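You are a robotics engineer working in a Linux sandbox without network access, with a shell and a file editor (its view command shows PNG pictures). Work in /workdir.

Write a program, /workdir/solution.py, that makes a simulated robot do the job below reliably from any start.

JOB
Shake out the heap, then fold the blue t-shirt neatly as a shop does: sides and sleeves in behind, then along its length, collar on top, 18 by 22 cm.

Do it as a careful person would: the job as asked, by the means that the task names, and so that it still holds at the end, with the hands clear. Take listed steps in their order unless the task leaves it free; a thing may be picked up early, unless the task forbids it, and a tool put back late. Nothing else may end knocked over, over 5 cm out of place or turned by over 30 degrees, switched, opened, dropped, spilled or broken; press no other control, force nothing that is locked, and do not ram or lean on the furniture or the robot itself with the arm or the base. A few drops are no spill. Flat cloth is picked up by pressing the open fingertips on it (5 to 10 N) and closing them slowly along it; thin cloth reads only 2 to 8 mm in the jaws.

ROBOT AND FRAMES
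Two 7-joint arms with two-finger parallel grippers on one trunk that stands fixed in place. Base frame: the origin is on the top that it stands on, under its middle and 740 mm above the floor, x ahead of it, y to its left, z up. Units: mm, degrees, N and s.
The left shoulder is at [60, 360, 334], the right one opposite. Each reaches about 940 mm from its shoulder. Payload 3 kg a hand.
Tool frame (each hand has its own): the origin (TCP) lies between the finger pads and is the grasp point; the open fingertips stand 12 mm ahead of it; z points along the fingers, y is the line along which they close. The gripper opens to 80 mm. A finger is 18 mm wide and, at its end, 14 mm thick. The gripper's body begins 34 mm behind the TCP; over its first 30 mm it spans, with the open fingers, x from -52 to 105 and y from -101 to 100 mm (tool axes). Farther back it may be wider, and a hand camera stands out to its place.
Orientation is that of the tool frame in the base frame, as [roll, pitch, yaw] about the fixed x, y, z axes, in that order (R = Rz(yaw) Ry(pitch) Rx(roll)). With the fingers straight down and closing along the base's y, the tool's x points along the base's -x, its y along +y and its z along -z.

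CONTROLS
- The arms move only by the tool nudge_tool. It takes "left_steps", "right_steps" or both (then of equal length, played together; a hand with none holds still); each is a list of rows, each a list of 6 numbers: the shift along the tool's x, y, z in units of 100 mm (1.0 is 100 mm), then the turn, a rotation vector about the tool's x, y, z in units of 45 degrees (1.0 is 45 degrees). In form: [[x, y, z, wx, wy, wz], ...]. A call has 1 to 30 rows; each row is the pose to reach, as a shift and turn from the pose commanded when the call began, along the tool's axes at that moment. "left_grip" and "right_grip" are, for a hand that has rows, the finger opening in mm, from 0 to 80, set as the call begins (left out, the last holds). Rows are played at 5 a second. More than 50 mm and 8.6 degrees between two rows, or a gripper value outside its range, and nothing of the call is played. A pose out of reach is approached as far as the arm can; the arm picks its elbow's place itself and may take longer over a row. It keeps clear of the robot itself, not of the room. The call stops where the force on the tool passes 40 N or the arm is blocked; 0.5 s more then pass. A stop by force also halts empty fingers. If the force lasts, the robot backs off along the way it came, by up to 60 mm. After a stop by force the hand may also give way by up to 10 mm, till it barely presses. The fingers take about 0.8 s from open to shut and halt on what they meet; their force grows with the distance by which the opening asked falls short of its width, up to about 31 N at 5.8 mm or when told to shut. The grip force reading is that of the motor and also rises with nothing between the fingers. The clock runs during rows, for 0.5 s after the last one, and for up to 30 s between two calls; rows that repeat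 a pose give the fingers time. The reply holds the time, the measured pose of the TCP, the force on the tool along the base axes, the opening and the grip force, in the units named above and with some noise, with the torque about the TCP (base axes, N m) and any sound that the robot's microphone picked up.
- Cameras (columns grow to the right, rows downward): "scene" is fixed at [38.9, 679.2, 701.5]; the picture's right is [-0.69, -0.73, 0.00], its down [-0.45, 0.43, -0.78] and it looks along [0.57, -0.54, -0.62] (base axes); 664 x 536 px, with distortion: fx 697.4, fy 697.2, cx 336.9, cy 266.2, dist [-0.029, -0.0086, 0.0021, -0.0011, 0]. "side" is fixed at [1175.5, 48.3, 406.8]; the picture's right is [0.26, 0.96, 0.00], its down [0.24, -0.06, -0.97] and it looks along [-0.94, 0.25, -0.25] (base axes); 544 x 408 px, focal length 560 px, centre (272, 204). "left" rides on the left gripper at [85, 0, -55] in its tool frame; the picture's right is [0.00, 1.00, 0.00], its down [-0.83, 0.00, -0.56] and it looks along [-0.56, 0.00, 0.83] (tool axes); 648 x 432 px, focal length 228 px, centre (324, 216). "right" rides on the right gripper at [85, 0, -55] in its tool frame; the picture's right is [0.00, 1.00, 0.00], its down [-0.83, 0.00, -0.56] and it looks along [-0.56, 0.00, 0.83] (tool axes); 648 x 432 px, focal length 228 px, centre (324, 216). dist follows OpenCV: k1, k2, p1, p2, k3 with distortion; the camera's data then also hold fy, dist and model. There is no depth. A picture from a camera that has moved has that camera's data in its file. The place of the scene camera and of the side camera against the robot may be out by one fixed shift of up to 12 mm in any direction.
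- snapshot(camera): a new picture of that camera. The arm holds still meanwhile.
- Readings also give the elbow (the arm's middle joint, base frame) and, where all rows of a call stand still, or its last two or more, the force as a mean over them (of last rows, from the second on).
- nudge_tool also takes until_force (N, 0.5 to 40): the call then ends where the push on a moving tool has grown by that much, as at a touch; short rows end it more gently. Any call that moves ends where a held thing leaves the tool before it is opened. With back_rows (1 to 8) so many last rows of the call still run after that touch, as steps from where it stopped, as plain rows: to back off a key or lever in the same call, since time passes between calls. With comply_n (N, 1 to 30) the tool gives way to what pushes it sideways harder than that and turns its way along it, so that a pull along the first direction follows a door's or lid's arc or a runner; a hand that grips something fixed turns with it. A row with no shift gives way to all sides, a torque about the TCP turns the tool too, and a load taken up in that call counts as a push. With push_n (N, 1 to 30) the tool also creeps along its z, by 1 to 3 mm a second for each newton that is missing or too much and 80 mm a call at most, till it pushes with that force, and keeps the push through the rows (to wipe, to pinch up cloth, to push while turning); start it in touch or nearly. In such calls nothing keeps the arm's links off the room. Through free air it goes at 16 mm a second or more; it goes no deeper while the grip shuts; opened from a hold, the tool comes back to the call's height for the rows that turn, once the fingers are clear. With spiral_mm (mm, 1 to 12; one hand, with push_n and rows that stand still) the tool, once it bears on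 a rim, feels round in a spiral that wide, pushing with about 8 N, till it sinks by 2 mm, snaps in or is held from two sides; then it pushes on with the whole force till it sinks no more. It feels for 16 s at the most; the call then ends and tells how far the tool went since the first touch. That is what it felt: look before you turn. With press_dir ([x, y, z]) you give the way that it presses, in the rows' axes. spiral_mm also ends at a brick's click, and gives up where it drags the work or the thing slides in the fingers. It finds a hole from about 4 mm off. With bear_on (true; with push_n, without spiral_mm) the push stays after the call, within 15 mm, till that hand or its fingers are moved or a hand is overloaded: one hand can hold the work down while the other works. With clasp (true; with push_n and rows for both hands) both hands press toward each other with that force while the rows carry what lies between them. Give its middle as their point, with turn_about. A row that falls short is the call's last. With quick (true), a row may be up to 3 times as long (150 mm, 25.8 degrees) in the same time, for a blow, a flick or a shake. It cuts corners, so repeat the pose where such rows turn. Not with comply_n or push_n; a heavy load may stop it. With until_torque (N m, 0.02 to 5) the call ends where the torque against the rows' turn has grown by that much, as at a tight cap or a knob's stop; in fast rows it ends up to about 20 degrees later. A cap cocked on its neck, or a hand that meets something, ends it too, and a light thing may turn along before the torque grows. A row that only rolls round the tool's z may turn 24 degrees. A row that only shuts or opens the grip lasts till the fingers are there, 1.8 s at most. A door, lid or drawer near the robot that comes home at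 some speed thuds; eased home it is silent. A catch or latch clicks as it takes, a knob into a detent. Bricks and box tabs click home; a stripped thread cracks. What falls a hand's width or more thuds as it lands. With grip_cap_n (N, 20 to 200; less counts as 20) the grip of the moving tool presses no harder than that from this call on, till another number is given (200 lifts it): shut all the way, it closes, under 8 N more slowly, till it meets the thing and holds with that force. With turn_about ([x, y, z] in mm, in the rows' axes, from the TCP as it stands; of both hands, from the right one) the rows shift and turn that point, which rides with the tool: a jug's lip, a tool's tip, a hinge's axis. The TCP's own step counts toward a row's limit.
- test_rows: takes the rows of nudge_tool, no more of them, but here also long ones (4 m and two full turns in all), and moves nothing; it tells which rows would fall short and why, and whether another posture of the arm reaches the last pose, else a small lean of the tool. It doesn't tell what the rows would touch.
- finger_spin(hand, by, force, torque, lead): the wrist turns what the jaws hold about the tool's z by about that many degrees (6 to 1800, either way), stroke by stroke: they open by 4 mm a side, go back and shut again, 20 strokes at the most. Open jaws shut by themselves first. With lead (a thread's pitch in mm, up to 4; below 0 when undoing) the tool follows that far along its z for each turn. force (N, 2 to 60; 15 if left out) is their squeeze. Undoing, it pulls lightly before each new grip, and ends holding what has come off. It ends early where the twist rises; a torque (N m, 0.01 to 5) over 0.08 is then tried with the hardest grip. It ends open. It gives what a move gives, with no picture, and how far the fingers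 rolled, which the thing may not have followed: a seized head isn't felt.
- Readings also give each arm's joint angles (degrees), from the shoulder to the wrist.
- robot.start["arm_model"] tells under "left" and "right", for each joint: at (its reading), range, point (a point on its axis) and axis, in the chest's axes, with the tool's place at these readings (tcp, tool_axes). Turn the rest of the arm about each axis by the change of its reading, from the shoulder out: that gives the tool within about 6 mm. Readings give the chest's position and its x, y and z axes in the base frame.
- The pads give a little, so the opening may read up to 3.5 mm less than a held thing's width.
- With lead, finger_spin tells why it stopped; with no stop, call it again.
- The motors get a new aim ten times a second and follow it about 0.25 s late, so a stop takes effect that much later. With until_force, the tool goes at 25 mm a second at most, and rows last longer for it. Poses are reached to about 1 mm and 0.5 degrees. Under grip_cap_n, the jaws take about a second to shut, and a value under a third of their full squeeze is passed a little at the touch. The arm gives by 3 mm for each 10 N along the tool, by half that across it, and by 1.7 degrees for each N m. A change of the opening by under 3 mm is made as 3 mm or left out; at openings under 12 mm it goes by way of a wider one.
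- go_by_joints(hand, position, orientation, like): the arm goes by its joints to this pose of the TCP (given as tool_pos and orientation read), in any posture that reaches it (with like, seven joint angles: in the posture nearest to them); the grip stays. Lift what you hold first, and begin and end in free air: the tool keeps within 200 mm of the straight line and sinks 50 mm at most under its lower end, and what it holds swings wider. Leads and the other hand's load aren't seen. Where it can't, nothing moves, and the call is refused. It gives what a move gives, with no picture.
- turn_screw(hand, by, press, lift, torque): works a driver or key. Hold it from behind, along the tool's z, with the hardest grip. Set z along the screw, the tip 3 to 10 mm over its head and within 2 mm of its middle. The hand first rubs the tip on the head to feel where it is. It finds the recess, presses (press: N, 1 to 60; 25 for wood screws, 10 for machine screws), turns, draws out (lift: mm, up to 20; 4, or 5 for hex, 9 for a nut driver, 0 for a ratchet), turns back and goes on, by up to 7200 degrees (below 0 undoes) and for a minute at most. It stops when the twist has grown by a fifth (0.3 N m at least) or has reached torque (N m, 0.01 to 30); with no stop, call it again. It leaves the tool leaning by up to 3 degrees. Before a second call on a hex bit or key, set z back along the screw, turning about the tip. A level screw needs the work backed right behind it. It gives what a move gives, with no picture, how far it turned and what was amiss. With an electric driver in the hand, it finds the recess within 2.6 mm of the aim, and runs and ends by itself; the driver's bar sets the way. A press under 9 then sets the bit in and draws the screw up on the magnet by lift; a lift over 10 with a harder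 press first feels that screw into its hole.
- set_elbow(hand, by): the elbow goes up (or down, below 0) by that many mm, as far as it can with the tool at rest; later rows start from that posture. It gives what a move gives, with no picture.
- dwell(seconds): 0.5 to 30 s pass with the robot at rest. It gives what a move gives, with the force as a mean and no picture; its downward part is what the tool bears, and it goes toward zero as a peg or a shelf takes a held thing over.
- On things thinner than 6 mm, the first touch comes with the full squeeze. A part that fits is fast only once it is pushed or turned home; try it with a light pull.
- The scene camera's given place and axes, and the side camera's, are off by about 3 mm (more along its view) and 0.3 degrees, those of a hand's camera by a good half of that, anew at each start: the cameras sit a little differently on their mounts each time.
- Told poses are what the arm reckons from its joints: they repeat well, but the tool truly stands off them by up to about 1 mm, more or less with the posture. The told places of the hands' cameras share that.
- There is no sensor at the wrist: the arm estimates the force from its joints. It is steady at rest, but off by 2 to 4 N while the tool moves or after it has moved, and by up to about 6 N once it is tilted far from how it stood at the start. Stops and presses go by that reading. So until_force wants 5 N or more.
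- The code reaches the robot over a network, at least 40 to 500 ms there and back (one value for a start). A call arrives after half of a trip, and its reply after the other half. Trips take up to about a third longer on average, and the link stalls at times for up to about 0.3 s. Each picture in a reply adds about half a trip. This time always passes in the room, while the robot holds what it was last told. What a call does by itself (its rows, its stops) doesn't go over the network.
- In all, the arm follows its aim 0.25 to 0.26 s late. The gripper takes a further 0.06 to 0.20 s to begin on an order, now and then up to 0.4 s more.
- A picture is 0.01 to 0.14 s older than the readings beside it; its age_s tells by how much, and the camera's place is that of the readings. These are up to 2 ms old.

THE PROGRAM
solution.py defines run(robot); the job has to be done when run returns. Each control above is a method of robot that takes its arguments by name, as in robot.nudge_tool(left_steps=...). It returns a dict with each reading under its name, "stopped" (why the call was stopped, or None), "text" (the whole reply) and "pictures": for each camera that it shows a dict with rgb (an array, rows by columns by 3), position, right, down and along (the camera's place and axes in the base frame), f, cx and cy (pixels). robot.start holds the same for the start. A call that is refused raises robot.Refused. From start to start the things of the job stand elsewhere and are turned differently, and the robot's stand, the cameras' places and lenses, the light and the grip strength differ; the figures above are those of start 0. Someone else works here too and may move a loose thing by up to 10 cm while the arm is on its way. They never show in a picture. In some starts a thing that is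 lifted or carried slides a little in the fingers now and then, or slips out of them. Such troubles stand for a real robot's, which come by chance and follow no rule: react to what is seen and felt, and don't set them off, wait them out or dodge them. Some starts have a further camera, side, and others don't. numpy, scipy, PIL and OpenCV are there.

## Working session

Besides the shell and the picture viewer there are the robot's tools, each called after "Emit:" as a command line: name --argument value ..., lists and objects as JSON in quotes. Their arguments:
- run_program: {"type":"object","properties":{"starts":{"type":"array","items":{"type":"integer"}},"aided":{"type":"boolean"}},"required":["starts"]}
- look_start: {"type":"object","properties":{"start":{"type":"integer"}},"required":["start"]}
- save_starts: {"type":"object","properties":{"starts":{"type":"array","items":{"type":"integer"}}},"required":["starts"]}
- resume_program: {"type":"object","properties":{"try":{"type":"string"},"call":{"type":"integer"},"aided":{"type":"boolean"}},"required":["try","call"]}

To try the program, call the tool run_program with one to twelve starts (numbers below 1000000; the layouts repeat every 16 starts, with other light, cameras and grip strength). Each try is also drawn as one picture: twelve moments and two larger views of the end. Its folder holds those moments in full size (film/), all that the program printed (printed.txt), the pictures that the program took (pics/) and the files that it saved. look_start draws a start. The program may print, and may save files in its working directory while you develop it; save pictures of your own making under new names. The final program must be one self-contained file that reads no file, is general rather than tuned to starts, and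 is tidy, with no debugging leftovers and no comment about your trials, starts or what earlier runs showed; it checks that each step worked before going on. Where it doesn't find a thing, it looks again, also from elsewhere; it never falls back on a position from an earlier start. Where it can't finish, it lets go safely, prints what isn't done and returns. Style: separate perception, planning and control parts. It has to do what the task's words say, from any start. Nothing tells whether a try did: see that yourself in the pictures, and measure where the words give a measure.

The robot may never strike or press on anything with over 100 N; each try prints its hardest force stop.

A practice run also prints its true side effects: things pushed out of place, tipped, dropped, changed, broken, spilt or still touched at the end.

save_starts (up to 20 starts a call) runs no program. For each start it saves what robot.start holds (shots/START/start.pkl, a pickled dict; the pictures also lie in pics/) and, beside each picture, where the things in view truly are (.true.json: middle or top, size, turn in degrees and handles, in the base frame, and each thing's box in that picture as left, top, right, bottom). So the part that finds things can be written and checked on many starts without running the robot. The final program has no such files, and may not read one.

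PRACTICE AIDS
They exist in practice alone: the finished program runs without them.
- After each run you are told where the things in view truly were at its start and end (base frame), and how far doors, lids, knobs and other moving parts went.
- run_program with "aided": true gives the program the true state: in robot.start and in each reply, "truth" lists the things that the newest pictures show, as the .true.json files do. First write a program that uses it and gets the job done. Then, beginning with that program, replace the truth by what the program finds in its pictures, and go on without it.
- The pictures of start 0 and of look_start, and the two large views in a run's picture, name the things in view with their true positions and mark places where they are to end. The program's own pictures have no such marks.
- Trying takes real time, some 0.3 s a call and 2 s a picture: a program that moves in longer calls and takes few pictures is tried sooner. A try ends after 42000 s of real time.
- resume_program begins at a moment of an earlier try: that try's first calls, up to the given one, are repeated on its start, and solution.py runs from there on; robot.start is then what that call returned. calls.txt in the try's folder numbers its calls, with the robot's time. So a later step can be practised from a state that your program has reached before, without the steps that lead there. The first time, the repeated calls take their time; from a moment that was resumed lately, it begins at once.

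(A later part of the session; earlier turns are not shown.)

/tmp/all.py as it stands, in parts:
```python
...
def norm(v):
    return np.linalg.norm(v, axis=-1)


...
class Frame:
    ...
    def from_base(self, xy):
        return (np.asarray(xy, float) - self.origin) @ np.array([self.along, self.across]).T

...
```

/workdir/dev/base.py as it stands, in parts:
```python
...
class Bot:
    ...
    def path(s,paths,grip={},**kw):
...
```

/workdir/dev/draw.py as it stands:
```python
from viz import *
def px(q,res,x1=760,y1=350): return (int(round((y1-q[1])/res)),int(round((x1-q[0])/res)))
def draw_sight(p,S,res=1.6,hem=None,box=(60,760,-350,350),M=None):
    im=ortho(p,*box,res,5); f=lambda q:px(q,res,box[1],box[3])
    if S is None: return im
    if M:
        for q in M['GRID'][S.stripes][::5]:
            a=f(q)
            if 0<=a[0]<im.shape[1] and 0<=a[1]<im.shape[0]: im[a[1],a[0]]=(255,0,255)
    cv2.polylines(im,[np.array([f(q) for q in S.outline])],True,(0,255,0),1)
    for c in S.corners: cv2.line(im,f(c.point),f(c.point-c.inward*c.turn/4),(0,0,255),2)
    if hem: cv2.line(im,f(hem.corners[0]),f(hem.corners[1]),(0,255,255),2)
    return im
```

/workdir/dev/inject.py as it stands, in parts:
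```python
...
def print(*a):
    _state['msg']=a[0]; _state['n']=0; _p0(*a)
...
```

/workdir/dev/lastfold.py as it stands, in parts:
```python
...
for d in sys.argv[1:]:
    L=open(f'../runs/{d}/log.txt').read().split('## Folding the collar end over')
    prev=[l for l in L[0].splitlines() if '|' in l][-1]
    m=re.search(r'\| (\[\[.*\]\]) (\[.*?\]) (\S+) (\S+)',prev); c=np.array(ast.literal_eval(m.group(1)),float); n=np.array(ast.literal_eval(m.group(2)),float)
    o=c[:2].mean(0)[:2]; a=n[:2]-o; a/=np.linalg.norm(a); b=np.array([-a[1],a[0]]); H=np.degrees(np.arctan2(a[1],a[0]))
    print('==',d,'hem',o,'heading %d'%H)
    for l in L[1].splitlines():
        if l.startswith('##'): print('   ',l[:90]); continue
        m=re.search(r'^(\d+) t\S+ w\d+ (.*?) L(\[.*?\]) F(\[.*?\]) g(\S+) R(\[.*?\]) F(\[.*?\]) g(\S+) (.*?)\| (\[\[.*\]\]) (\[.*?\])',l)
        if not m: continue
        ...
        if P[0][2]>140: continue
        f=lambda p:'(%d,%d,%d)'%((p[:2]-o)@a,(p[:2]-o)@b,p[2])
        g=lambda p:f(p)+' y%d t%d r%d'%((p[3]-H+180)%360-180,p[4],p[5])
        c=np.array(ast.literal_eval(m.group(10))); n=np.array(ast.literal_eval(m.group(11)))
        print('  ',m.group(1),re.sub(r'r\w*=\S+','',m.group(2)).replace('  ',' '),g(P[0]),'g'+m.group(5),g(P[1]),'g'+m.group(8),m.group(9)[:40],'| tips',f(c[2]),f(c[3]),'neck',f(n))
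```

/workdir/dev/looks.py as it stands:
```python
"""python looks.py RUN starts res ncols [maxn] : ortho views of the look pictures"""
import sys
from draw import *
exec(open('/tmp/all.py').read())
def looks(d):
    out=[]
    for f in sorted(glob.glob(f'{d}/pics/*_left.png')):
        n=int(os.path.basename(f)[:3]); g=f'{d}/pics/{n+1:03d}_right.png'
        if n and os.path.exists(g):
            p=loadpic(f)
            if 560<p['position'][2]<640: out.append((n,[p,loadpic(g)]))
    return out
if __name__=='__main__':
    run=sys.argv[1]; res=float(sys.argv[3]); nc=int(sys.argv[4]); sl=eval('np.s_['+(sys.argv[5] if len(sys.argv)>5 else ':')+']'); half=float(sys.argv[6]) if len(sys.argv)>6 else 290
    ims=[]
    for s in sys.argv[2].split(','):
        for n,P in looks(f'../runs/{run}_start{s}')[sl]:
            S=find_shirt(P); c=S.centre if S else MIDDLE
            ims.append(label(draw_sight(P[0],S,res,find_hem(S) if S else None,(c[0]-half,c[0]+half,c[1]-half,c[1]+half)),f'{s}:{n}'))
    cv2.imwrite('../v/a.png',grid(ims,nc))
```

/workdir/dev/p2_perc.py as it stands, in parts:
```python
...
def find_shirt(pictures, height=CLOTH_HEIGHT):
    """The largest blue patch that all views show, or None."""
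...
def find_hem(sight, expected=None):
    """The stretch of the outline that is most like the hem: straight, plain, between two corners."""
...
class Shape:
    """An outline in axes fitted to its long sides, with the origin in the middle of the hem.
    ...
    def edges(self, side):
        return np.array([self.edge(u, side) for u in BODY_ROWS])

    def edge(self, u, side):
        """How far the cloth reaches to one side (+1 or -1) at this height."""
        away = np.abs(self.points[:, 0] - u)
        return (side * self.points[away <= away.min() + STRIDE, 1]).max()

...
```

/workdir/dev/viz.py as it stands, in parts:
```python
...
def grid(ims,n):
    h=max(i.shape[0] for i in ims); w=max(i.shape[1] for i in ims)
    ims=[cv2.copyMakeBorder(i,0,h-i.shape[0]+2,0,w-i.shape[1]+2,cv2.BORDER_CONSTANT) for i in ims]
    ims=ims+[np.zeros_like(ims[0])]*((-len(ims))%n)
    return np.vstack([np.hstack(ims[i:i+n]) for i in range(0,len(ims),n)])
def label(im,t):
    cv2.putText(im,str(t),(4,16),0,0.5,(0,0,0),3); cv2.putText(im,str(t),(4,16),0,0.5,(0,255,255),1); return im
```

View /workdir/v/a.png

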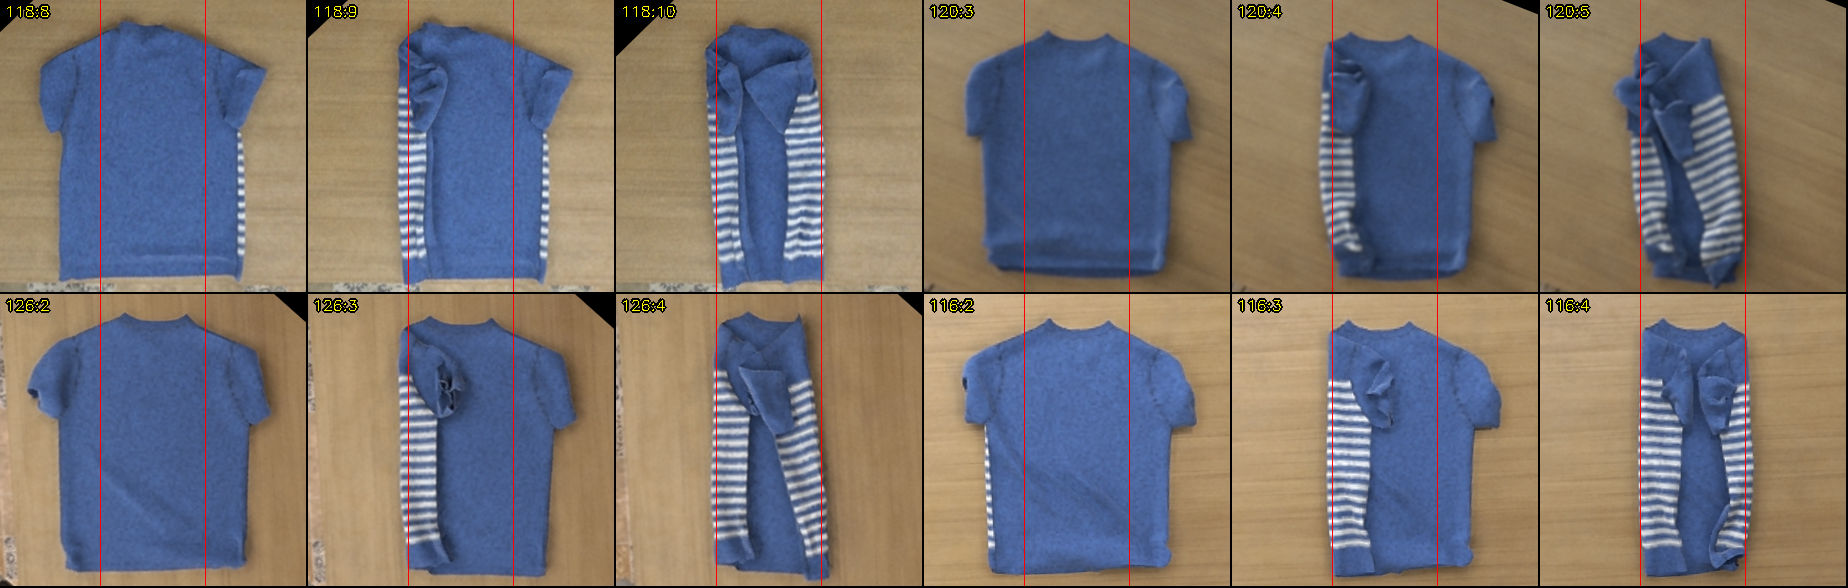

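```bash
cd /workdir/dev; cat > sidefold.py <<'E'
"""python sidefold.py DIR...: side folds in the flat shirt's true axes"""
import sys,re,ast,numpy as np
for d in sys.argv[1:]:
    txt=open(f'../runs/{d}/log.txt').read(); i=txt.index('## Folding a side in'); j=txt.index('## Folding the collar',i)
    prev=[l for l in txt[:i].splitlines() if '|' in l][-1]
    m=re.search(r'\| (\[\[.*\]\]) (\[.*?\]) (\S+) (\S+)',prev); c=np.array(ast.literal_eval(m.group(1)),float); n=np.array(ast.literal_eval(m.group(2)),float)
    o=c[:2].mean(0)[:2]; a=n[:2]-o; a/=np.linalg.norm(a); b=np.array([-a[1],a[0]]); H=np.degrees(np.arctan2(a[1],a[0]))
    f=lambda p:'(%d,%d,%d)'%((p[:2]-o)@a,(p[:2]-o)@b,p[2])
    print('==',d,'heading %d'%H,'tips',f(c[2]),f(c[3]))
    for l in txt[i:j].splitlines():
        if l.startswith('##'): print('   ',l[:70]); continue
        m=re.search(r'^(\d+) t\S+ w\d+ (.*?) L(\[.*?\]) F(\[.*?\]) g(\S+) R(\[.*?\]) F(\[.*?\]) g(\S+) (.*?)\| (\[\[.*\]\]) (\[.*?\])',l)
        if not m: continue
        P=[np.array(ast.literal_eval(m.group(k))) for k in (3,6)]
        if min(P[0][2],P[1][2])>200 or 'grip=40' in l or 'push' in l: continue
        k=int(np.argmax([(p[:2]-o)@a for p in P])); p=P[k]
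        c=np.array(ast.literal_eval(m.group(10))); n=np.array(ast.literal_eval(m.group(11)))
        print('  ',m.group(1),re.sub(r'r\w*=\S+','',m.group(2)).replace('  ',' ')[:12],'LR'[k],f(p),'y%d t%d r%d'%((p[3]-H+180)%360-180,p[4],p[5]),'F',m.group(4+3*k),'g'+m.group(5+3*k),m.group(9)[:30],'| tips',f(c[2]),f(c[3]),'neck',f(n))
E
python sidefold.py 015_start120 015_start126 015_start119 015_start116 015_start118
```

```text
== 015_start120 heading -158 tips (272,138,1) (254,-174,1)
    ## Folding a side in
   101 l=2 lg  R (315,168,21) y179 t0 r0 F [3,-2,1] g3.3    | tips (273,144,1) (255,-176,1) neck (379,11,2)
   102 l=11  R (315,60,30) y-179 t0 r0 F [3,1,0] g3.3    | tips (306,101,11) (255,-176,1) neck (381,9,2)
   103 l=1 lg  R (315,60,30) y-179 t0 r0 F [3,1,-1] g16.2    | tips (307,104,9) (255,-176,1) neck (381,9,2)
   104 l=5 lg  R (316,1,30) y-179 t0 r0 F [1,0,2] g32.4    | tips (319,74,23) (255,-176,1) neck (381,9,2)
   105 l=4  R (369,0,151) y179 t0 r0 F [3,2,1] g32.4    | tips (319,76,21) (255,-176,1) neck (381,9,2)
    ## Folding a side in
   118 l=2 lg  R (316,-156,16) y-170 t0 r0 F [3,0,1] g2.7    | tips (319,65,21) (261,-184,4) neck (380,-3,2)
   119 l=12  R (287,13,30) y-170 t0 r0 F [3,-1,1] g2.7    | tips (320,67,21) (278,-16,12) neck (380,-2,2)
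   120 l=1 lg  R (287,13,30) y-170 t0 r0 F [3,-1,1] g15.9    | tips (319,68,20) (278,-15,13) neck (380,-2,2)
   121 l=5 lg  R (277,69,31) y-170 t0 r0 F [1,1,-1] g31.8    | tips (305,128,13) (280,17,22) neck (380,0,2)
   122 l=5  R (344,50,150) y-170 t0 r0 F [3,0,-1] g31.8    | tips (305,125,12) (274,10,21) neck (380,0,2)
== 015_start126 heading -137 tips (305,188,8) (299,-133,8)
    ## Folding a side in
   65 l=2 lg  R (333,195,19) y179 t0 r0 F [0,1,0] g3.0    | tips (300,200,6) (292,-131,8) neck (411,5,2)
   66 l=12  R (331,43,30) y179 t0 r0 F [2,1,1] g3.0    | tips (299,48,19) (292,-131,8) neck (410,4,2)
   67 l=1 lg  R (331,43,30) y179 t0 r0 F [1,1,1] g15.9    | tips (300,60,25) (292,-131,8) neck (410,4,2)
   68 l=5 lg  R (330,-14,29) y178 t0 r0 F [1,0,-1] g32.0    | tips (297,18,13) (292,-131,8) neck (410,4,2)
   69 l=5  R (382,33,150) y179 t0 r0 F [1,2,-2] g32.0    | tips (296,19,13) (292,-131,8) neck (410,4,2)
    ## Folding a side in
   82 l=2 lg  R (337,-159,15) y-176 t0 r0 F [0,1,1] g4.2    | tips (300,6,13) (290,-140,5) neck (414,-13,2)
   83 l=12  R (327,-1,30) y-176 t0 r0 F [-1,0,1] g4.2    | tips (300,8,6) (313,-40,14) neck (414,-13,2)
   84 l=1 lg  R (327,-1,30) y-176 t0 r0 F [-1,0,1] g16.2    | tips (300,8,9) (311,-44,15) neck (414,-13,2)
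   85 l=5 lg  R (324,54,30) y-176 t0 r0 F [-1,2,0] g32.2    | tips (299,21,7) (317,-9,34) neck (416,-9,2)
   86 l=5  R (382,91,151) y-175 t0 r0 F [0,0,-2] g32.2    | tips (299,19,7) (318,-16,22) neck (415,-10,2)
== 015_start119 heading -138 tips (307,184,1) (310,-136,1)
    ## Folding a side in
   65 l=2 lg  R (307,202,19) y-179 t0 r0 F [-2,-1,0] g3.7    | tips (306,200,2) (311,-136,1) neck (419,13,2)
    ## INJECT slip
   66 l=6  R (307,115,98) y179 t0 r0 F [-1,-1,-1] g3.7    | tips (307,113,81) (311,-136,1) neck (419,11,2)
   68 l=2 R (307,115,98) y179 t0 r0 F [-1,-1,-1] g3.7    | tips (306,114,81) (311,-136,1) neck (419,11,2)
   69 l=2 lg R (307,115,98) y179 t0 r0 F [-1,-1,-1] g3.7    | tips (306,114,81) (311,-136,1) neck (419,11,2)
   70 l=6  R (307,27,30) y-179 t0 r0 F [-1,-1,2] g3.7    | tips (306,26,12) (311,-136,1) neck (419,11,2)
   71 l=1 lg  R (307,27,30) y179 t0 r0 F [-1,-1,1] g15.7    | tips (307,22,13) (311,-136,1) neck (419,11,2)
   72 l=5 lg  R (307,-29,30) y179 t0 r0 F [0,-2,0] g31.7    | tips (301,14,7) (311,-136,1) neck (419,11,2)
    ## Setback: the cloth slipped out of the fingers
   74 l=3  R (309,-29,150) y179 t0 r0 F [0,-1,0] g31.7    | tips (302,14,7) (311,-136,1) neck (419,11,2)
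    ## Tucking the side in
   86   L (26,-278,431) y138 t0 r0 F [0,-1,2] g40.0    | tips (302,14,7) (310,-135,1) neck (419,11,2)
   87  L (26,-279,431) y138 t0 r0 F [0,-1,2] g40.0    | tips (302,14,7) (310,-135,1) neck (419,11,2)
   88   L (26,-278,431) y138 t0 r0 F [0,-1,2] g40.0    | tips (302,14,7) (310,-135,1) neck (419,11,2)
   89   L (26,-279,431) y138 t0 r0 F [0,-1,2] g40.0    | tips (302,14,7) (310,-135,1) neck (419,11,2)
   90  R (84,29,149) y-179 t0 r0 F [-1,0,1] g32.5    | tips (302,14,7) (310,-135,1) neck (419,11,2)
    ## Folding a side in
   103 l=2 lg  R (358,-157,18) y-171 t0 r0 F [-1,0,0] g3.4    | tips (305,8,7) (309,-138,1) neck (422,0,2)
   104 l=12  R (331,14,29) y-171 t0 r0 F [-1,-1,3] g3.4    | tips (302,9,6) (331,-26,18) neck (422,0,2)
   105 l=1 lg  R (332,13,30) y-171 t0 r0 F [-1,0,2] g16.4    | tips (302,7,8) (329,-30,21) neck (422,0,2)
   106 l=5 lg  R (324,72,30) y-171 t0 r0 F [-2,0,1] g32.5    | tips (295,44,7) (327,11,26) neck (425,27,2)
   107 l=5  R (384,108,149) y-171 t0 r0 F [0,0,-2] g32.5    | tips (294,44,7) (329,5,22) neck (425,27,2)
== 015_start116 heading -3 tips (284,173,2) (271,-147,10)
    ## Folding a side in
   64 l=2 lg  L (314,175,18) y0 t0 r0 F [0,-2,1] g3.8    | tips (282,182,1) (272,-147,11) neck (393,11,2)
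   65 l=12  L (314,38,30) y0 t0 r0 F [0,-2,-3] g3.8    | tips (288,53,8) (272,-147,11) neck (393,10,2)
   66 l=1 lg  L (314,38,30) y0 t0 r0 F [0,-2,-3] g15.7    | tips (287,54,9) (272,-147,11) neck (393,10,2)
   67 l=5 lg  L (313,-19,30) y0 t0 r0 F [0,-2,0] g31.8    | tips (289,14,26) (272,-147,11) neck (393,10,2)
   68 l=5  L (379,5,150) y0 t0 r0 F [-3,-2,-2] g31.8    | tips (289,16,28) (272,-147,11) neck (393,10,2)
    ## Folding a side in
   83 l=2 lg  R (319,-161,17) y3 t0 r0 F [-2,0,0] g3.5    | tips (291,7,28) (271,-156,9) neck (395,0,2)
   84 l=11  R (315,-49,30) y3 t0 r0 F [-3,0,1] g3.5    | tips (291,7,28) (295,-85,19) neck (396,0,2)
   85 l=1 lg  R (314,-50,30) y2 t0 r0 F [-3,0,1] g16.4    | tips (291,7,28) (296,-87,19) neck (395,0,2)
   86 l=5 lg  R (311,8,30) y2 t0 r0 F [-1,0,0] g32.5    | tips (287,41,8) (292,-57,23) neck (396,0,2)
   87 l=5  R (379,26,151) y3 t0 r0 F [-2,1,0] g32.5    | tips (290,42,10) (292,-57,23) neck (396,0,2)
== 015_start118 heading 136 tips (323,132,1) (352,-171,14)
    ## Folding a side in
   174 l=2 lg  L (336,160,18) y179 t0 r0 F [0,0,1] g3.4    | tips (322,143,1) (350,-169,14) neck (421,5,3)
   175 l=11  L (335,47,30) y179 t0 r0 F [0,0,1] g3.4    | tips (329,65,17) (350,-169,14) neck (423,4,2)
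   176 l=1 lg  L (335,47,30) y179 t0 r0 F [1,0,0] g16.4    | tips (328,72,16) (350,-169,14) neck (423,4,2)
   177 l=5 lg  L (335,-10,30) y179 t0 r0 F [1,2,0] g32.5    | tips (323,56,24) (350,-169,14) neck (423,4,2)
   178 l=4  L (319,31,150) y179 t0 r1 F [0,1,-1] g32.5    | tips (324,59,22) (350,-169,14) neck (423,4,2)
    ## Folding a side in
   191 l=2 lg  L (338,-185,19) y-178 t0 r0 F [1,-1,0] g3.4    | tips (319,56,22) (354,-184,4) neck (421,3,2)
   192 l=12  L (334,-28,30) y-177 t0 r1 F [1,-1,2] g3.4    | tips (319,56,22) (350,-27,15) neck (421,3,2)
   193 l=1 lg  L (334,-28,30) y-177 t0 r1 F [1,-1,2] g16.4    | tips (319,56,22) (349,-22,14) neck (421,3,2)
   194 l=5 lg  L (332,32,30) y-178 t0 r0 F [0,0,0] g32.2    | tips (321,80,22) (339,12,5) neck (421,5,2)
   195 l=4  L (319,54,150) y-178 t0 r0 F [1,-1,0] g32.5    | tips (318,77,25) (339,12,6) neck (421,5,2)
```

```bash
cd /workdir/dev; cat > sides.py <<'E'
"""python sides.py RUN: the folded edges in the axes of the flat shirt (first round)"""
import sys,re
from looks import *
A=[];B=[]
for d in sorted(glob.glob(f'../runs/{sys.argv[1]}_start*')):
    S=[find_shirt(P) for n,P in looks(d)]
    k=next((i for i in range(1,len(S)-1) if S[i-1].area>122000 and 98000<S[i].area<116000 and S[i+1].area<85000),None)
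    if k is None: continue
    q=S[k+1].outline-S[k+1].centre; ax=np.linalg.svd(q,full_matrices=False)[2][0]
    w=lambda a:(lambda s:s.edge(330,1)+s.edge(330,-1)-s.edge(100,1)-s.edge(100,-1))(Shape(S[k-1],a))
    f=Shape(S[k-1],ax if w(ax)>w(-ax) else -ax); one=Shape(S[k],f.frame.along,(-1,f.edges(-1)))
    us=(30,100,170,240,310,380); e1=[one.edge(u,1) for u in us]
    P=one.frame.from_base(S[k+1].outline); e=lambda u,s:(s*P[np.abs(P[:,0]-u)<4,1]).max()
    e2=[e(u,-1) for u in us]; A.append(e1); B.append(e2); I=lambda v:np.round(v).astype(int)
    print(d[-3:],'reach',I([f.edge(335,1),f.edge(335,-1)]),'first',I(e1),'then',I([e(u,1) for u in us]),'second',I(e2))
print(np.round(np.median(A,0)),np.round(np.std(A,0)),np.round(np.median(B,0)),np.round(np.std(B,0)))
E
(python sides.py 014 > /tmp/o1.txt 2>&1 &); python sides.py 015; cat /tmp/o1.txt
```

```text
113 reach [187 194] first [95 97 97 95 93 94] then [82 85 85 85 85 84] second [82 85 91 87 83 77]
114 reach [203 180] first [85 87 84 82 81 83] then [80 83 80 79 76 78] second [101 105 108 109 111 108]
115 reach [198 180] first [98 99 96 92 89 85] then [92 91 89 82 78 73] second [ 86  91 100 102 102 103]
116 reach [195 174] first [79 85 89 90 91 92] then [73 79 82 84 83 84] second [ 91 101 105 101  95  93]
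118 reach [183 188] first [ 86  91  95  96  97 100] then [ 70  80  86  92  96 101] second [101  98  99  94  85  73]
120 reach [181 180] first [71 87 97 97 95 93] then [ 63  78  90  93 122  88] second [95 94 88 79 63 45]
121 reach [191 185] first [ 91 100  99  97  96  91] then [78 87 87 85 82 78] second [83 87 87 81 76 72]
123 reach [197 185] first [90 96 96 95 93 93] then [88 93 93 90 87 84] second [98 98 95 95 94 92]
125 reach [193 190] first [83 87 87 86 86 88] then [77 79 79 77 74 74] second [ 95 105 103 100  96  96]
126 reach [201 185] first [ 80  89  94  96 101 101] then [80 85 88 89 89 88] second [112 106  97  87  75  65]
[85. 90. 95. 95. 93. 93.] [8. 5. 5. 5. 5. 5.] [95. 98. 98. 94. 89. 84.] [ 9.  7.  7.  9. 14. 18.]
101 reach [182 185] first [74 77 77 77 79 82] then [73 77 78 78 80 84] second [111 111 109 110 107 106]
102 reach [193 195] first [85 86 86 85 83 81] then [ 76  82  88  93 100 104] second [108  98  89  75  64  52]
103 reach [187 191] first [82 82 84 84 85 86] then [73 75 76 77 76 77] second [105 106 102  97  95  95]
104 reach [194 169] first [81 85 88 89 92 96] then [76 79 83 84 89 91] second [80 89 95 96 93 78]
105 reach [196 186] first [88 89 84 82 80 80] then [84 84 80 78 75 74] second [ 98 104 106 105 104 104]
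106 reach [187 178] first [87 89 88 85 83 82] then [76 78 77 73 72 67] second [90 93 95 91 90 89]
108 reach [191 169] first [98 92 90 82 78 76] then [92 88 82 73 69 65] second [ 74  87  98  99 104 108]
109 reach [196 183] first [90 98 98 93 92 87] then [91 98 98 90 88 82] second [78 85 83 82 79 79]
111 reach [206 189] first [74 75 76 78 79 83] then [64 67 68 72 74 79] second [110 112 110 103  94  87]
t96 reach [201 179] first [87 88 88 86 84 82] then [84 84 82 79 77 74] second [103 101  97  91  86  84]
t98 reach [200 179] first [82 90 93 95 97 99] then [75 82 84 87 89 92] second [101  97  92  85  74  66]
t99 reach [193 190] first [85 90 90 87 84 83] then [ 84  96 105 111 117 125] second [88 85 77 64 52 38]
[85. 89. 88. 85. 83. 83.] [6. 6. 6. 5. 6. 6.] [100.  98.  96.  93.  92.  86.] [13.  9. 10. 13. 16. 21.]
```

```bash
cd /workdir/dev; python - <<'E'
import sys; sys.path.insert(0,'/workdir/dev')
from looks import *
ims=[]
L=looks('../runs/015_start124')
for i,(n,P) in enumerate(L):
    S=find_shirt(P); c=S.centre; half=290 if i>3 else 145
    if i in (1,2): continue
    ims.append(label(draw_sight(P[0],S,half/145*0.95,find_hem(S),(c[0]-half,c[0]+half,c[1]-half,c[1]+half)),f'124:{i}'))
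    if i==0: print([(c.point.round().tolist(),round(c.turn)) for c in S.corners])
L=looks('../runs/015_start118')
for i,(n,P) in list(enumerate(L))[2:8]:
    S=find_shirt(P); c=S.centre; half=290
    ims.append(label(draw_sight(P[0],S,1.9,find_hem(S),(c[0]-half,c[0]+half,c[1]-half,c[1]+half)),f'118:{i}'))
cv2.imwrite('../v/a.png',grid(ims,5))
E
grep -E "^##|grip=32 " ../runs/015_start124/log.txt | cut -c1-200 | sed 's/ w[0-9]* / /; s/F\[[^]]*\]//g' | tail -16
```

```text
[([306.0, -252.0], 74), ([357.0, -245.0], 70), ([398.0, -209.0], 50), ([424.0, -85.0], 66), ([394.0, -28.0], 78), ([252.0, -164.0], 52)]
92 t138.3 l=1 r=1 lgrip=32 rgrip=32 L[376,-36,15,-134,12,0]  g32.5 R[313,-230,39,71,-24,0]  g31.9   | [[393,-191,2],[342,-139,1],[382,-28,17],[313,-229,1]] [304,-53,5] 0.2 85.0
## Shaking the shirt out by two corners
## INJECT slip
118 t173.4 l=1 r=1 lgrip=32 rgrip=32 L[333,151,26,-113,0,0]  g31.9 R[248,-53,26,67,-24,0]  g32.5   | [[468,-229,17],[527,-44,7],[437,-113,4],[261,-66,1]] [422,-156,2] 0.31 66.0
## Setback: the cloth slipped out of the fingers
## Shaking the shirt out by two corners
144 t212.0 l=1 r=1 lgrip=32 rgrip=32 L[290,186,28,-22,-36,0]  g32.5 R[614,53,28,157,0,0]  g31.7   | [[610,125,12],[555,-164,4],[609,-50,12],[274,172,11]] [483,67,17] 0.46 42.0
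## Shaking the shirt out by two corners
169 t248.2 l=1 r=1 lgrip=32 rgrip=32 L[239,207,26,-23,-36,0]  g31.7 R[664,31,26,158,0,0]  g31.9   | [[209,-45,2],[482,-186,12],[666,39,15],[253,205,35]] [471,149,2] 0.7 42.0
## Shaking the shirt out by two corners
188 t280.2 l=1 r=1 lgrip=32 rgrip=32 L[241,207,26,-23,-36,0]  g32.5 R[663,31,26,157,0,0]  g31.7   | [[393,-97,35],[673,35,15],[446,-139,8],[240,215,14]] [250,-9,9] 0.54 38.0
## Shaking the shirt out by two corners
207 t314.7 l=1 r=1 lgrip=32 rgrip=32 L[237,210,28,-22,-36,0]  g32.5 R[665,32,27,158,0,0]  g31.5   | [[199,-48,2],[482,-177,10],[660,29,4],[231,198,8]] [414,50,6] 0.66 34.0
## Shaking the shirt out by two corners
227 t349.8 l=1 r=1 lgrip=32 rgrip=32 L[664,71,27,-135,0,0]  g31.7 R[338,-255,27,45,-24,0]  g31.5   | [[207,-9,2],[440,208,3],[671,66,22],[338,-265,22]] [474,-63,5] 0.73 38.0
## The shirt is not folded as asked: the shirt could not be laid flat
```

View /workdir/v/a.png

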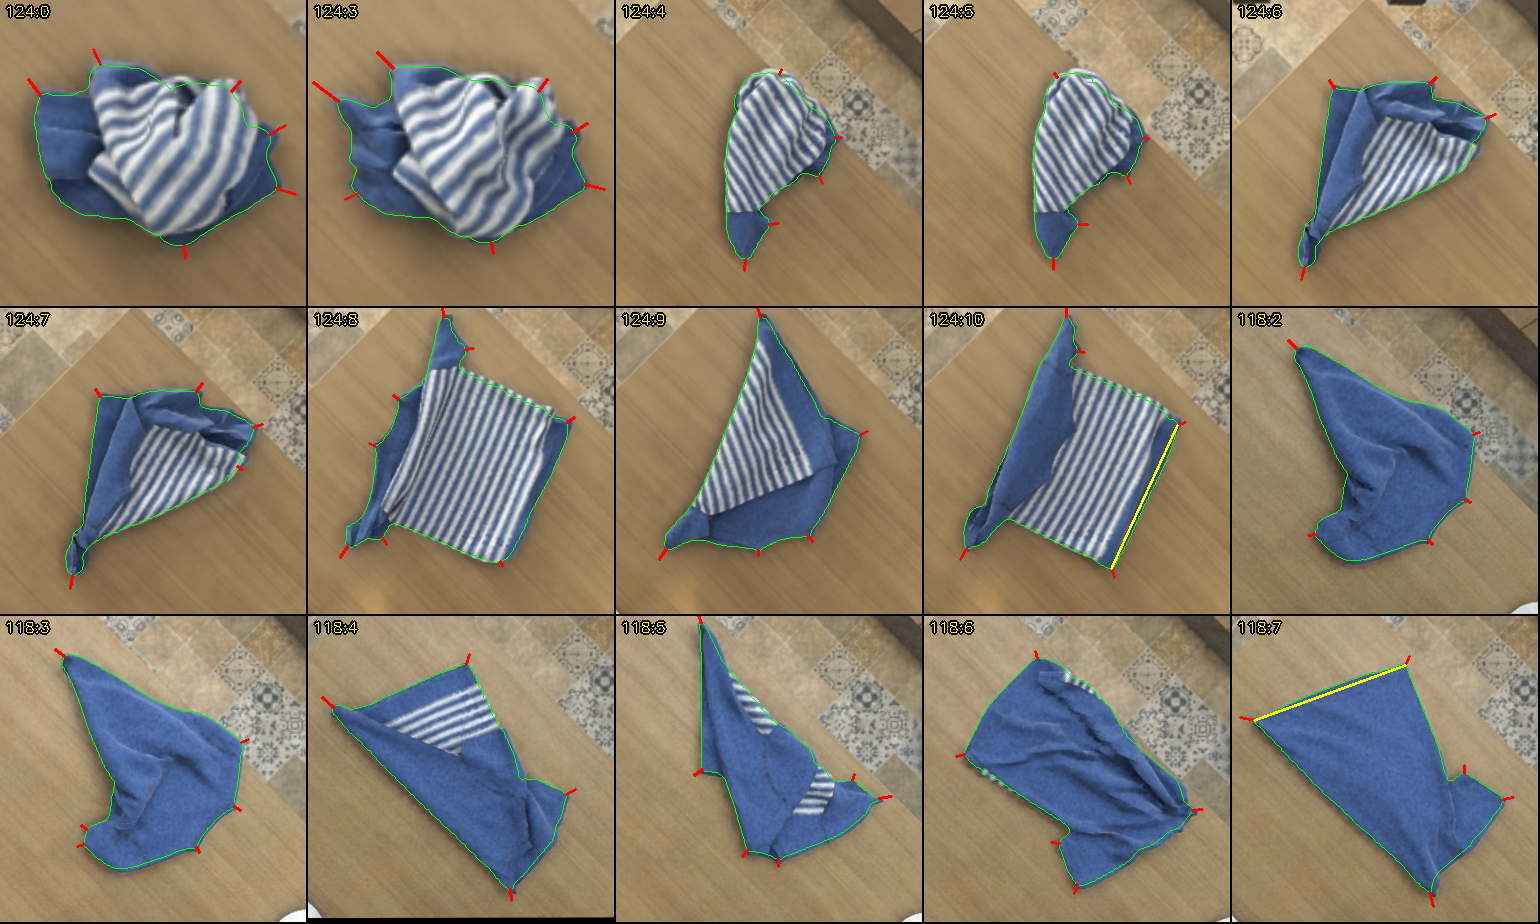

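```bash
cd /workdir/dev; wc -l p*_*.py; cat p1_head.py p2_perc.py
```

```text
   79 p1_head.py
  296 p2_perc.py
  184 p3_arm.py
  227 p4_plan.py
  217 p5_ctl.py
  247 p6_job.py
 1250 total
"""Shake out a heaped t-shirt and fold it shop style with two arms.

The shirt is opened by two corners of its outline, taken up again by the hem, shaken and laid
on its striped front. Both sides are folded onto the plain back, then the collar end is folded
over the hem. The hand cameras look at the result of every step before the next is chosen.

Lengths are in mm and angles in degrees, in the base frame. A tool pose is
[x, y, z, yaw, tilt, roll]: with all angles zero the fingers point down and close along y.
A stance is the poses of the left and the right hand; a path is a series of stances.
"""
import re
from contextlib import suppress
from dataclasses import dataclass
from itertools import combinations, islice, product

import cv2
import numpy as np
from scipy import ndimage
from scipy.spatial.transform import Rotation

BOTH = (0, 1)
NAME = ("left", "right")
SIDE = (1.0, -1.0)
UP = np.array([0.0, 0.0, 1.0])

FOLDED_WIDTH, FOLDED_LENGTH = 180.0, 220.0
HEM_WIDTH, SHIRT_LENGTH, SLEEVE_SPAN = 315.0, 435.0, 420.0


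# ---------------------------------------------------------------- geometry

def dot(a, b):
    return (a * b).sum(-1)


def norm(v):
    return np.linalg.norm(v, axis=-1)


def unit(v):
    return v / np.maximum(norm(v), 1e-9)[..., None]


def left_of(v):
    return np.stack([-v[..., 1], v[..., 0]], -1)


def heading(v):
    return np.degrees(np.arctan2(v[..., 1], v[..., 0]))


def direction(angle):
    return np.stack([np.cos(np.radians(angle)), np.sin(np.radians(angle))], -1)


def wrap(angle, period=360.0):
    return (angle + period / 2) % period - period / 2


def near(points, others):
    """Does each of these points lie close to one of the others?"""
    return others is not None and norm(np.asarray(points)[:, None] - others).min(-1).max() < 70


@dataclass
class Frame:
    """Axes on the table: u runs from the hem to the collar, v to the left of it."""
    origin: np.ndarray
    along: np.ndarray

    @property
    def across(self):
        return left_of(self.along)

    def to_base(self, uv):
        return self.origin + np.asarray(uv, float) @ np.array([self.along, self.across])

    def from_base(self, xy):
        return (np.asarray(xy, float) - self.origin) @ np.array([self.along, self.across]).T

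# ---------------------------------------------------------------- perception

CELL = 2.0
GRID = np.stack(np.meshgrid(np.arange(0, 1000, CELL), np.arange(-850, 850, CELL), indexing="ij"), -1)
FEET = np.array([[0, 0, 55], [60, 360, 80], [60, -360, 80]], float)  # x, y, radius of mast and arms
FINGER_ROW = 0.63  # share of a hand camera's rows that the gripper leaves free
CLOTH_HEIGHT, PACKAGE_HEIGHT = 5.0, 15.0  # of the outline over the table
STRIDE = 3.0  # between the points of an outline
BODY_ROWS = np.arange(25, 225, 10.0)  # heights over the hem at which the sides are straight


def blur(image, millimetres):
    return cv2.GaussianBlur(image.astype(np.float32), (0, 0), millimetres / CELL)


def disc(radius):
    size = 2 * int(round(radius / CELL)) + 1
    return cv2.getStructuringElement(cv2.MORPH_ELLIPSE, (size, size))


def grow(mask, radius):
    return cv2.dilate(mask.astype(np.uint8), disc(radius)) > 0


def shrink(mask, radius):
    return ~grow(~mask, radius)


def sample(image, points):
    cells = np.round((np.asarray(points) - GRID[0, 0]) / CELL).astype(int)
    cells = np.clip(cells, 0, np.array(image.shape[:2]) - 1)
    return image[cells[..., 0], cells[..., 1]]


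def foot_clearance(points):
    return (norm(points[..., None, :] - FEET[:, :2]) - FEET[:, 2]).min(-1)


class View:
    """A hand camera's picture, mapped onto a level plane just over the table."""

    def __init__(self, picture, height):
        rays = np.dstack([GRID, np.full(GRID.shape[:2], height)]) - picture["position"]
        depth = np.maximum(rays @ picture["along"], 1.0)
        column = picture["cx"] + picture["f"] * (rays @ picture["right"]) / depth
        row = picture["cy"] + picture["f"] * (rays @ picture["down"]) / depth
        rows, columns = picture["rgb"].shape[:2]
        self.seen = (column > 1) & (column < columns - 2) & (row > 1) & (row < FINGER_ROW * rows)
        rgb = cv2.remap(picture["rgb"], column.astype(np.float32), row.astype(np.float32), cv2.INTER_LINEAR)
        self.log = np.log(blur(rgb, 1.4) + 6)
        tint = self.log[..., 2] - self.log[..., 0]
        warm = tint[self.seen]
        tint -= np.median(warm[warm < np.percentile(warm, 10) + 0.25])
        self.blue = self.seen & (tint > 0.75)
        pale = self.seen & (tint > 0.58) & grow(self.blue, 50)
        self.cloth = (self.seen & (tint > 0.42) & grow(pale, 8)) | (shrink(grow(pale, 12), 12) & (tint > 0.28))

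    def stripes(self, shirt):
        """The white lines that only the shirt's front has."""
        red = self.log[..., 0]
        ground = red[self.blue & shirt]
        if not ground.size:
            return np.zeros_like(shirt)
        ridge = blur(red, 2) - blur(cv2.erode(red, disc(12)), 4)
        return shrink(shirt, 6) & self.seen & (red > np.median(ground) + 0.4) & (ridge > 0.35)


@dataclass
class Table:
    frame: Frame
    low: np.ndarray
    high: np.ndarray

    def margin(self, points):
        """How far points lie inside the table's edges."""
        uv = self.frame.from_base(points)
        return np.minimum(uv - self.low, self.high - uv).min(-1)


def find_table(pictures):
    """The rectangle in which two views agree when they are mapped onto the table's height."""
    first, second = (View(picture, 0.0) for picture in pictures)
    change = blur(first.log - second.log, 3)
    mismatch = np.log(blur(np.abs(change - blur(change, 20)).mean(-1), 5) + 1e-4)
    known = shrink(first.seen & second.seen, 20) & ~grow(first.blue | second.blue, 45)
    known &= (foot_clearance(GRID) > 60) & (GRID[..., 0] > 120)
    if known.sum() < 20000:
        return None
    threshold = np.mean(np.percentile(mismatch[known], [15, 85]))
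    known[::2] = known[:, ::2] = False
    points, vote = GRID[known], np.clip(threshold - mismatch[known], -0.3, 0.3)
    edges, middle = np.arange(-1400, 1401, 5.0), 280
    best, table = 0.0, None
    for angle in np.arange(0, 90, 1.0):
        frame = Frame(np.array([200.0, 0.0]), direction(angle))
        sums = np.histogram2d(*frame.from_base(points).T, (edges, edges), weights=vote)[0]
        sums = np.pad(sums.cumsum(0).cumsum(1), ((1, 0), (1, 0)))
        low, high = [middle - 30] * 2, [middle + 30] * 2
        for axis in (0, 1) * 3:
            band = sums.take(high[1 - axis], 1 - axis) - sums.take(low[1 - axis], 1 - axis)
            low[axis] = band[:middle].argmin()
            high[axis] = len(band) - 1 - band[:middle:-1].argmax()
        score = band[high[1]] - band[low[1]]
        if score > best:
            best, table = score, Table(frame, edges[low], edges[high])
    return table


@dataclass
class Corner:
    index: int
    point: np.ndarray
    inward: np.ndarray
    turn: float
    striped: float


class Sight:
    """The shirt as it lies: its footprint, stripes, outline (anticlockwise) and corners."""

    def __init__(self, views, mask):
        self.mask = mask
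        self.area = mask.sum() * CELL ** 2
        self.centre = GRID[mask].mean(0)
        self.stripes = grow(np.any([view.stripes(mask) for view in views], 0), 6)
        self.outline = self._trace()
        self.corners = self._corners()

    def _trace(self):
        contours = cv2.findContours(self.mask.astype(np.uint8), cv2.RETR_EXTERNAL, cv2.CHAIN_APPROX_NONE)[0]
        cells = max(contours, key=len)[:, 0]
        points = ndimage.gaussian_filter1d(GRID[cells[:, 1], cells[:, 0]], 1.0, axis=0, mode="wrap")
        if dot(left_of(points), np.roll(points, -1, 0)).sum() < 0:
            points = points[::-1]
        points = np.vstack([points, points[0]])
        run = np.r_[0, norm(np.diff(points, axis=0)).cumsum()]
        even = np.arange(0, run[-1], STRIDE)
        return np.stack([np.interp(even, run, column) for column in points.T], -1)

    def _corners(self, reach=9):
        before = unit(self.outline - np.roll(self.outline, reach, 0))
        after = unit(np.roll(self.outline, -reach, 0) - self.outline)
        turn = np.degrees(np.arctan2(dot(left_of(before), after), dot(before, after)))
        peak = (turn == ndimage.maximum_filter1d(turn, 2 * reach + 1, mode="wrap")) & (turn > 38)
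        return [self._corner(i, unit(after[i] - before[i]), turn[i]) for i in np.flatnonzero(peak)]

    def _corner(self, index, inward, turn):
        point = self.outline[index]
        return Corner(index, point, inward, turn, self.striped(point + np.outer(np.arange(8, 26, 2), inward)))

    def rim(self):
        """Places all round the outline, for a heap that has no corners to take."""
        return [self._corner(i, unit(self.centre - self.outline[i]), 0.0) for i in range(0, len(self.outline), 15)]

    def striped(self, points):
        """The share of these points that lie in the striped print."""
        return sample(self.stripes, points).mean()

    def face(self):
        """Which side is up, "front" or "back"; None for a heap or a shirt that shows both."""
        share = self.stripes[self.mask].mean()
        if self.area < 65000 or 0.25 < share < 0.45:
            return None
        return "front" if share >= 0.45 else "back"


def find_shirt(pictures, height=CLOTH_HEIGHT):
    """The largest blue patch that all views show, or None."""
    views = [View(picture, height) for picture in pictures]
    mask = np.any([view.cloth for view in views], 0) & (foot_clearance(GRID) > 0)
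    mask &= np.all([ndimage.binary_fill_holes(view.cloth) | ~view.seen for view in views], 0)
    labels, count = ndimage.label(grow(shrink(mask, 3), 3))
    if not count:
        return None
    blue = np.any([view.blue for view in views], 0)
    sizes = ndimage.sum(blue, labels, np.arange(1, count + 1))
    if sizes.max() * CELL ** 2 < 4000:
        return None
    return Sight(views, ndimage.binary_fill_holes(labels == sizes.argmax() + 1))


def still_there(picture, sight, point):
    """Does a close view show cloth around this point, where the last look found it?"""
    view = View(picture, CLOTH_HEIGHT)
    expected = shrink(sight.mask, 5) & view.seen & (norm(GRID - point) < 35)
    return expected.sum() < 40 or view.cloth[expected].mean() > 0.7


def same_place(first, second):
    return (first.mask & second.mask).sum() > 0.9 * (first.mask | second.mask).sum()


@dataclass
class Hem:
    frame: Frame
    corners: tuple  # the points at +v and at -v
    face_up: bool
    doubt: float


def find_hem(sight, expected=None):
    """The stretch of the outline that is most like the hem: straight, plain, between two corners."""
    hems = []
    count = len(sight.outline)
    for first in sight.corners:
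        for second in sight.corners:
            width = norm(second.point - first.point)
            steps = (second.index - first.index) % count
            if not 0.78 * HEM_WIDTH < width < 1.11 * HEM_WIDTH or steps * STRIDE > 1.25 * width:
                continue
            edge = sight.outline[(first.index + np.arange(steps)) % count]
            frame = Frame((first.point + second.point) / 2, left_of(unit(second.point - first.point)))
            middle = edge[steps // 6:-steps // 6]
            body = middle + frame.along * np.arange(50, 95, 4)[:, None, None]
            doubt = (abs(width - HEM_WIDTH) / 22 + np.ptp(frame.from_base(edge)[:, 0]) / 16
                     + sum(max(62 - c.turn, c.turn - 115, 0) / 25 for c in (first, second))
                     + 4 * sight.striped(middle + 11 * frame.along)
                     + 4 * (1 - sample(sight.mask, body).mean())
                     - 2 * near([first.point, second.point], expected))
            hems.append(Hem(frame, (first.point, second.point), sight.striped(body) > 0.45, doubt))
    return min((hem for hem in hems if hem.doubt < 3.3), key=lambda hem: hem.doubt, default=None)


class Shape:
    """An outline in axes fitted to its long sides, with the origin in the middle of the hem.

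    A guide (side, distances) fits the axes to one side alone, which is that far from the middle.
    """

    def __init__(self, sight, along, guide=None):
        self.sight = sight
        self.frame = Frame(sight.centre, along)
        self.points = self.frame.from_base(sight.outline)
        self._shift(np.percentile(self.points[:, 0], 4), 0.0, 0.0)
        for _ in range(4):
            middles = guide[0] * (self.edges(guide[0]) - guide[1]) if guide else (self.edges(1) - self.edges(-1)) / 2
            half = len(BODY_ROWS) // 2
            slope = np.median(middles[half:] - middles[:half]) / (BODY_ROWS[half] - BODY_ROWS[0])
            hem = np.median([self.end(v, -1) for v in middles[0] + np.arange(-60, 61, 15)])
            self._shift(hem, np.median(middles - slope * BODY_ROWS), slope)
        self.length = self.points[:, 0].max()

    def _shift(self, u, v, slope):
        self.frame = Frame(self.frame.to_base([u, v]), unit(self.frame.along + slope * self.frame.across))
        self.points = self.frame.from_base(self.sight.outline)

    def edges(self, side):
        return np.array([self.edge(u, side) for u in BODY_ROWS])

    def edge(self, u, side):
        """How far the cloth reaches to one side (+1 or -1) at this height."""
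        away = np.abs(self.points[:, 0] - u)
        return (side * self.points[away <= away.min() + STRIDE, 1]).max()

    def end(self, v, way):
        """Where the cloth ends toward the collar (+1) or the hem (-1) on this line."""
        away = np.abs(self.points[:, 1] - v)
        return way * (way * self.points[away <= away.min() + STRIDE, 0]).max()

    def striped(self, us, vs):
        return self.sight.striped(self.frame.to_base(np.stack(np.meshgrid(us, vs), -1)))


def flat_faults(shape):
    """What keeps a shirt from lying open on its front; empty if it is ready to be folded."""
    shoulders = [shape.end(v, 1) for v in (-90, 90)]
    widths = shape.edges(1) + shape.edges(-1)
    checks = {
        "body not spread": widths[4:].min() > 0.9 * HEM_WIDTH and widths.max() < 1.1 * HEM_WIDTH,
        "wrong length": abs(shape.length - SHIRT_LENGTH) < 28,
        "hem not straight": np.ptp([shape.end(v, -1) for v in np.linspace(-110, 110, 9)]) < 28,
        "shoulders not spread": min(shoulders) > SHIRT_LENGTH - 42 and np.ptp(shoulders) < 22,
        "sleeve underneath": min(shape.edge(320, side) for side in SIDE) > HEM_WIDTH / 2 + 10,
        "front showing": shape.striped(np.arange(50, 330, 4), np.arange(-110, 111, 4)) < 0.12,
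    }
    return [fault for fault, fine in checks.items() if not fine]


def package_faults(shape):
    """What keeps the folded shirt from being a neat package of the right size, collar on top."""
    width, length = package_size(shape)
    chest = shape.striped(np.arange(length - 70, length - 15, 3), np.arange(-55, 56, 3))
    checks = {
        "wrong width": abs(width - FOLDED_WIDTH) < 20,
        "wrong length": abs(length - FOLDED_LENGTH) < 22,
        "not square": shape.sight.area > 0.82 * width * length,
        "front not on top": chest > 0.3,
    }
    return [fault for fault, fine in checks.items() if not fine]


def package_size(shape):
    length, width = np.ptp(shape.points, axis=0)
    return width, length
```

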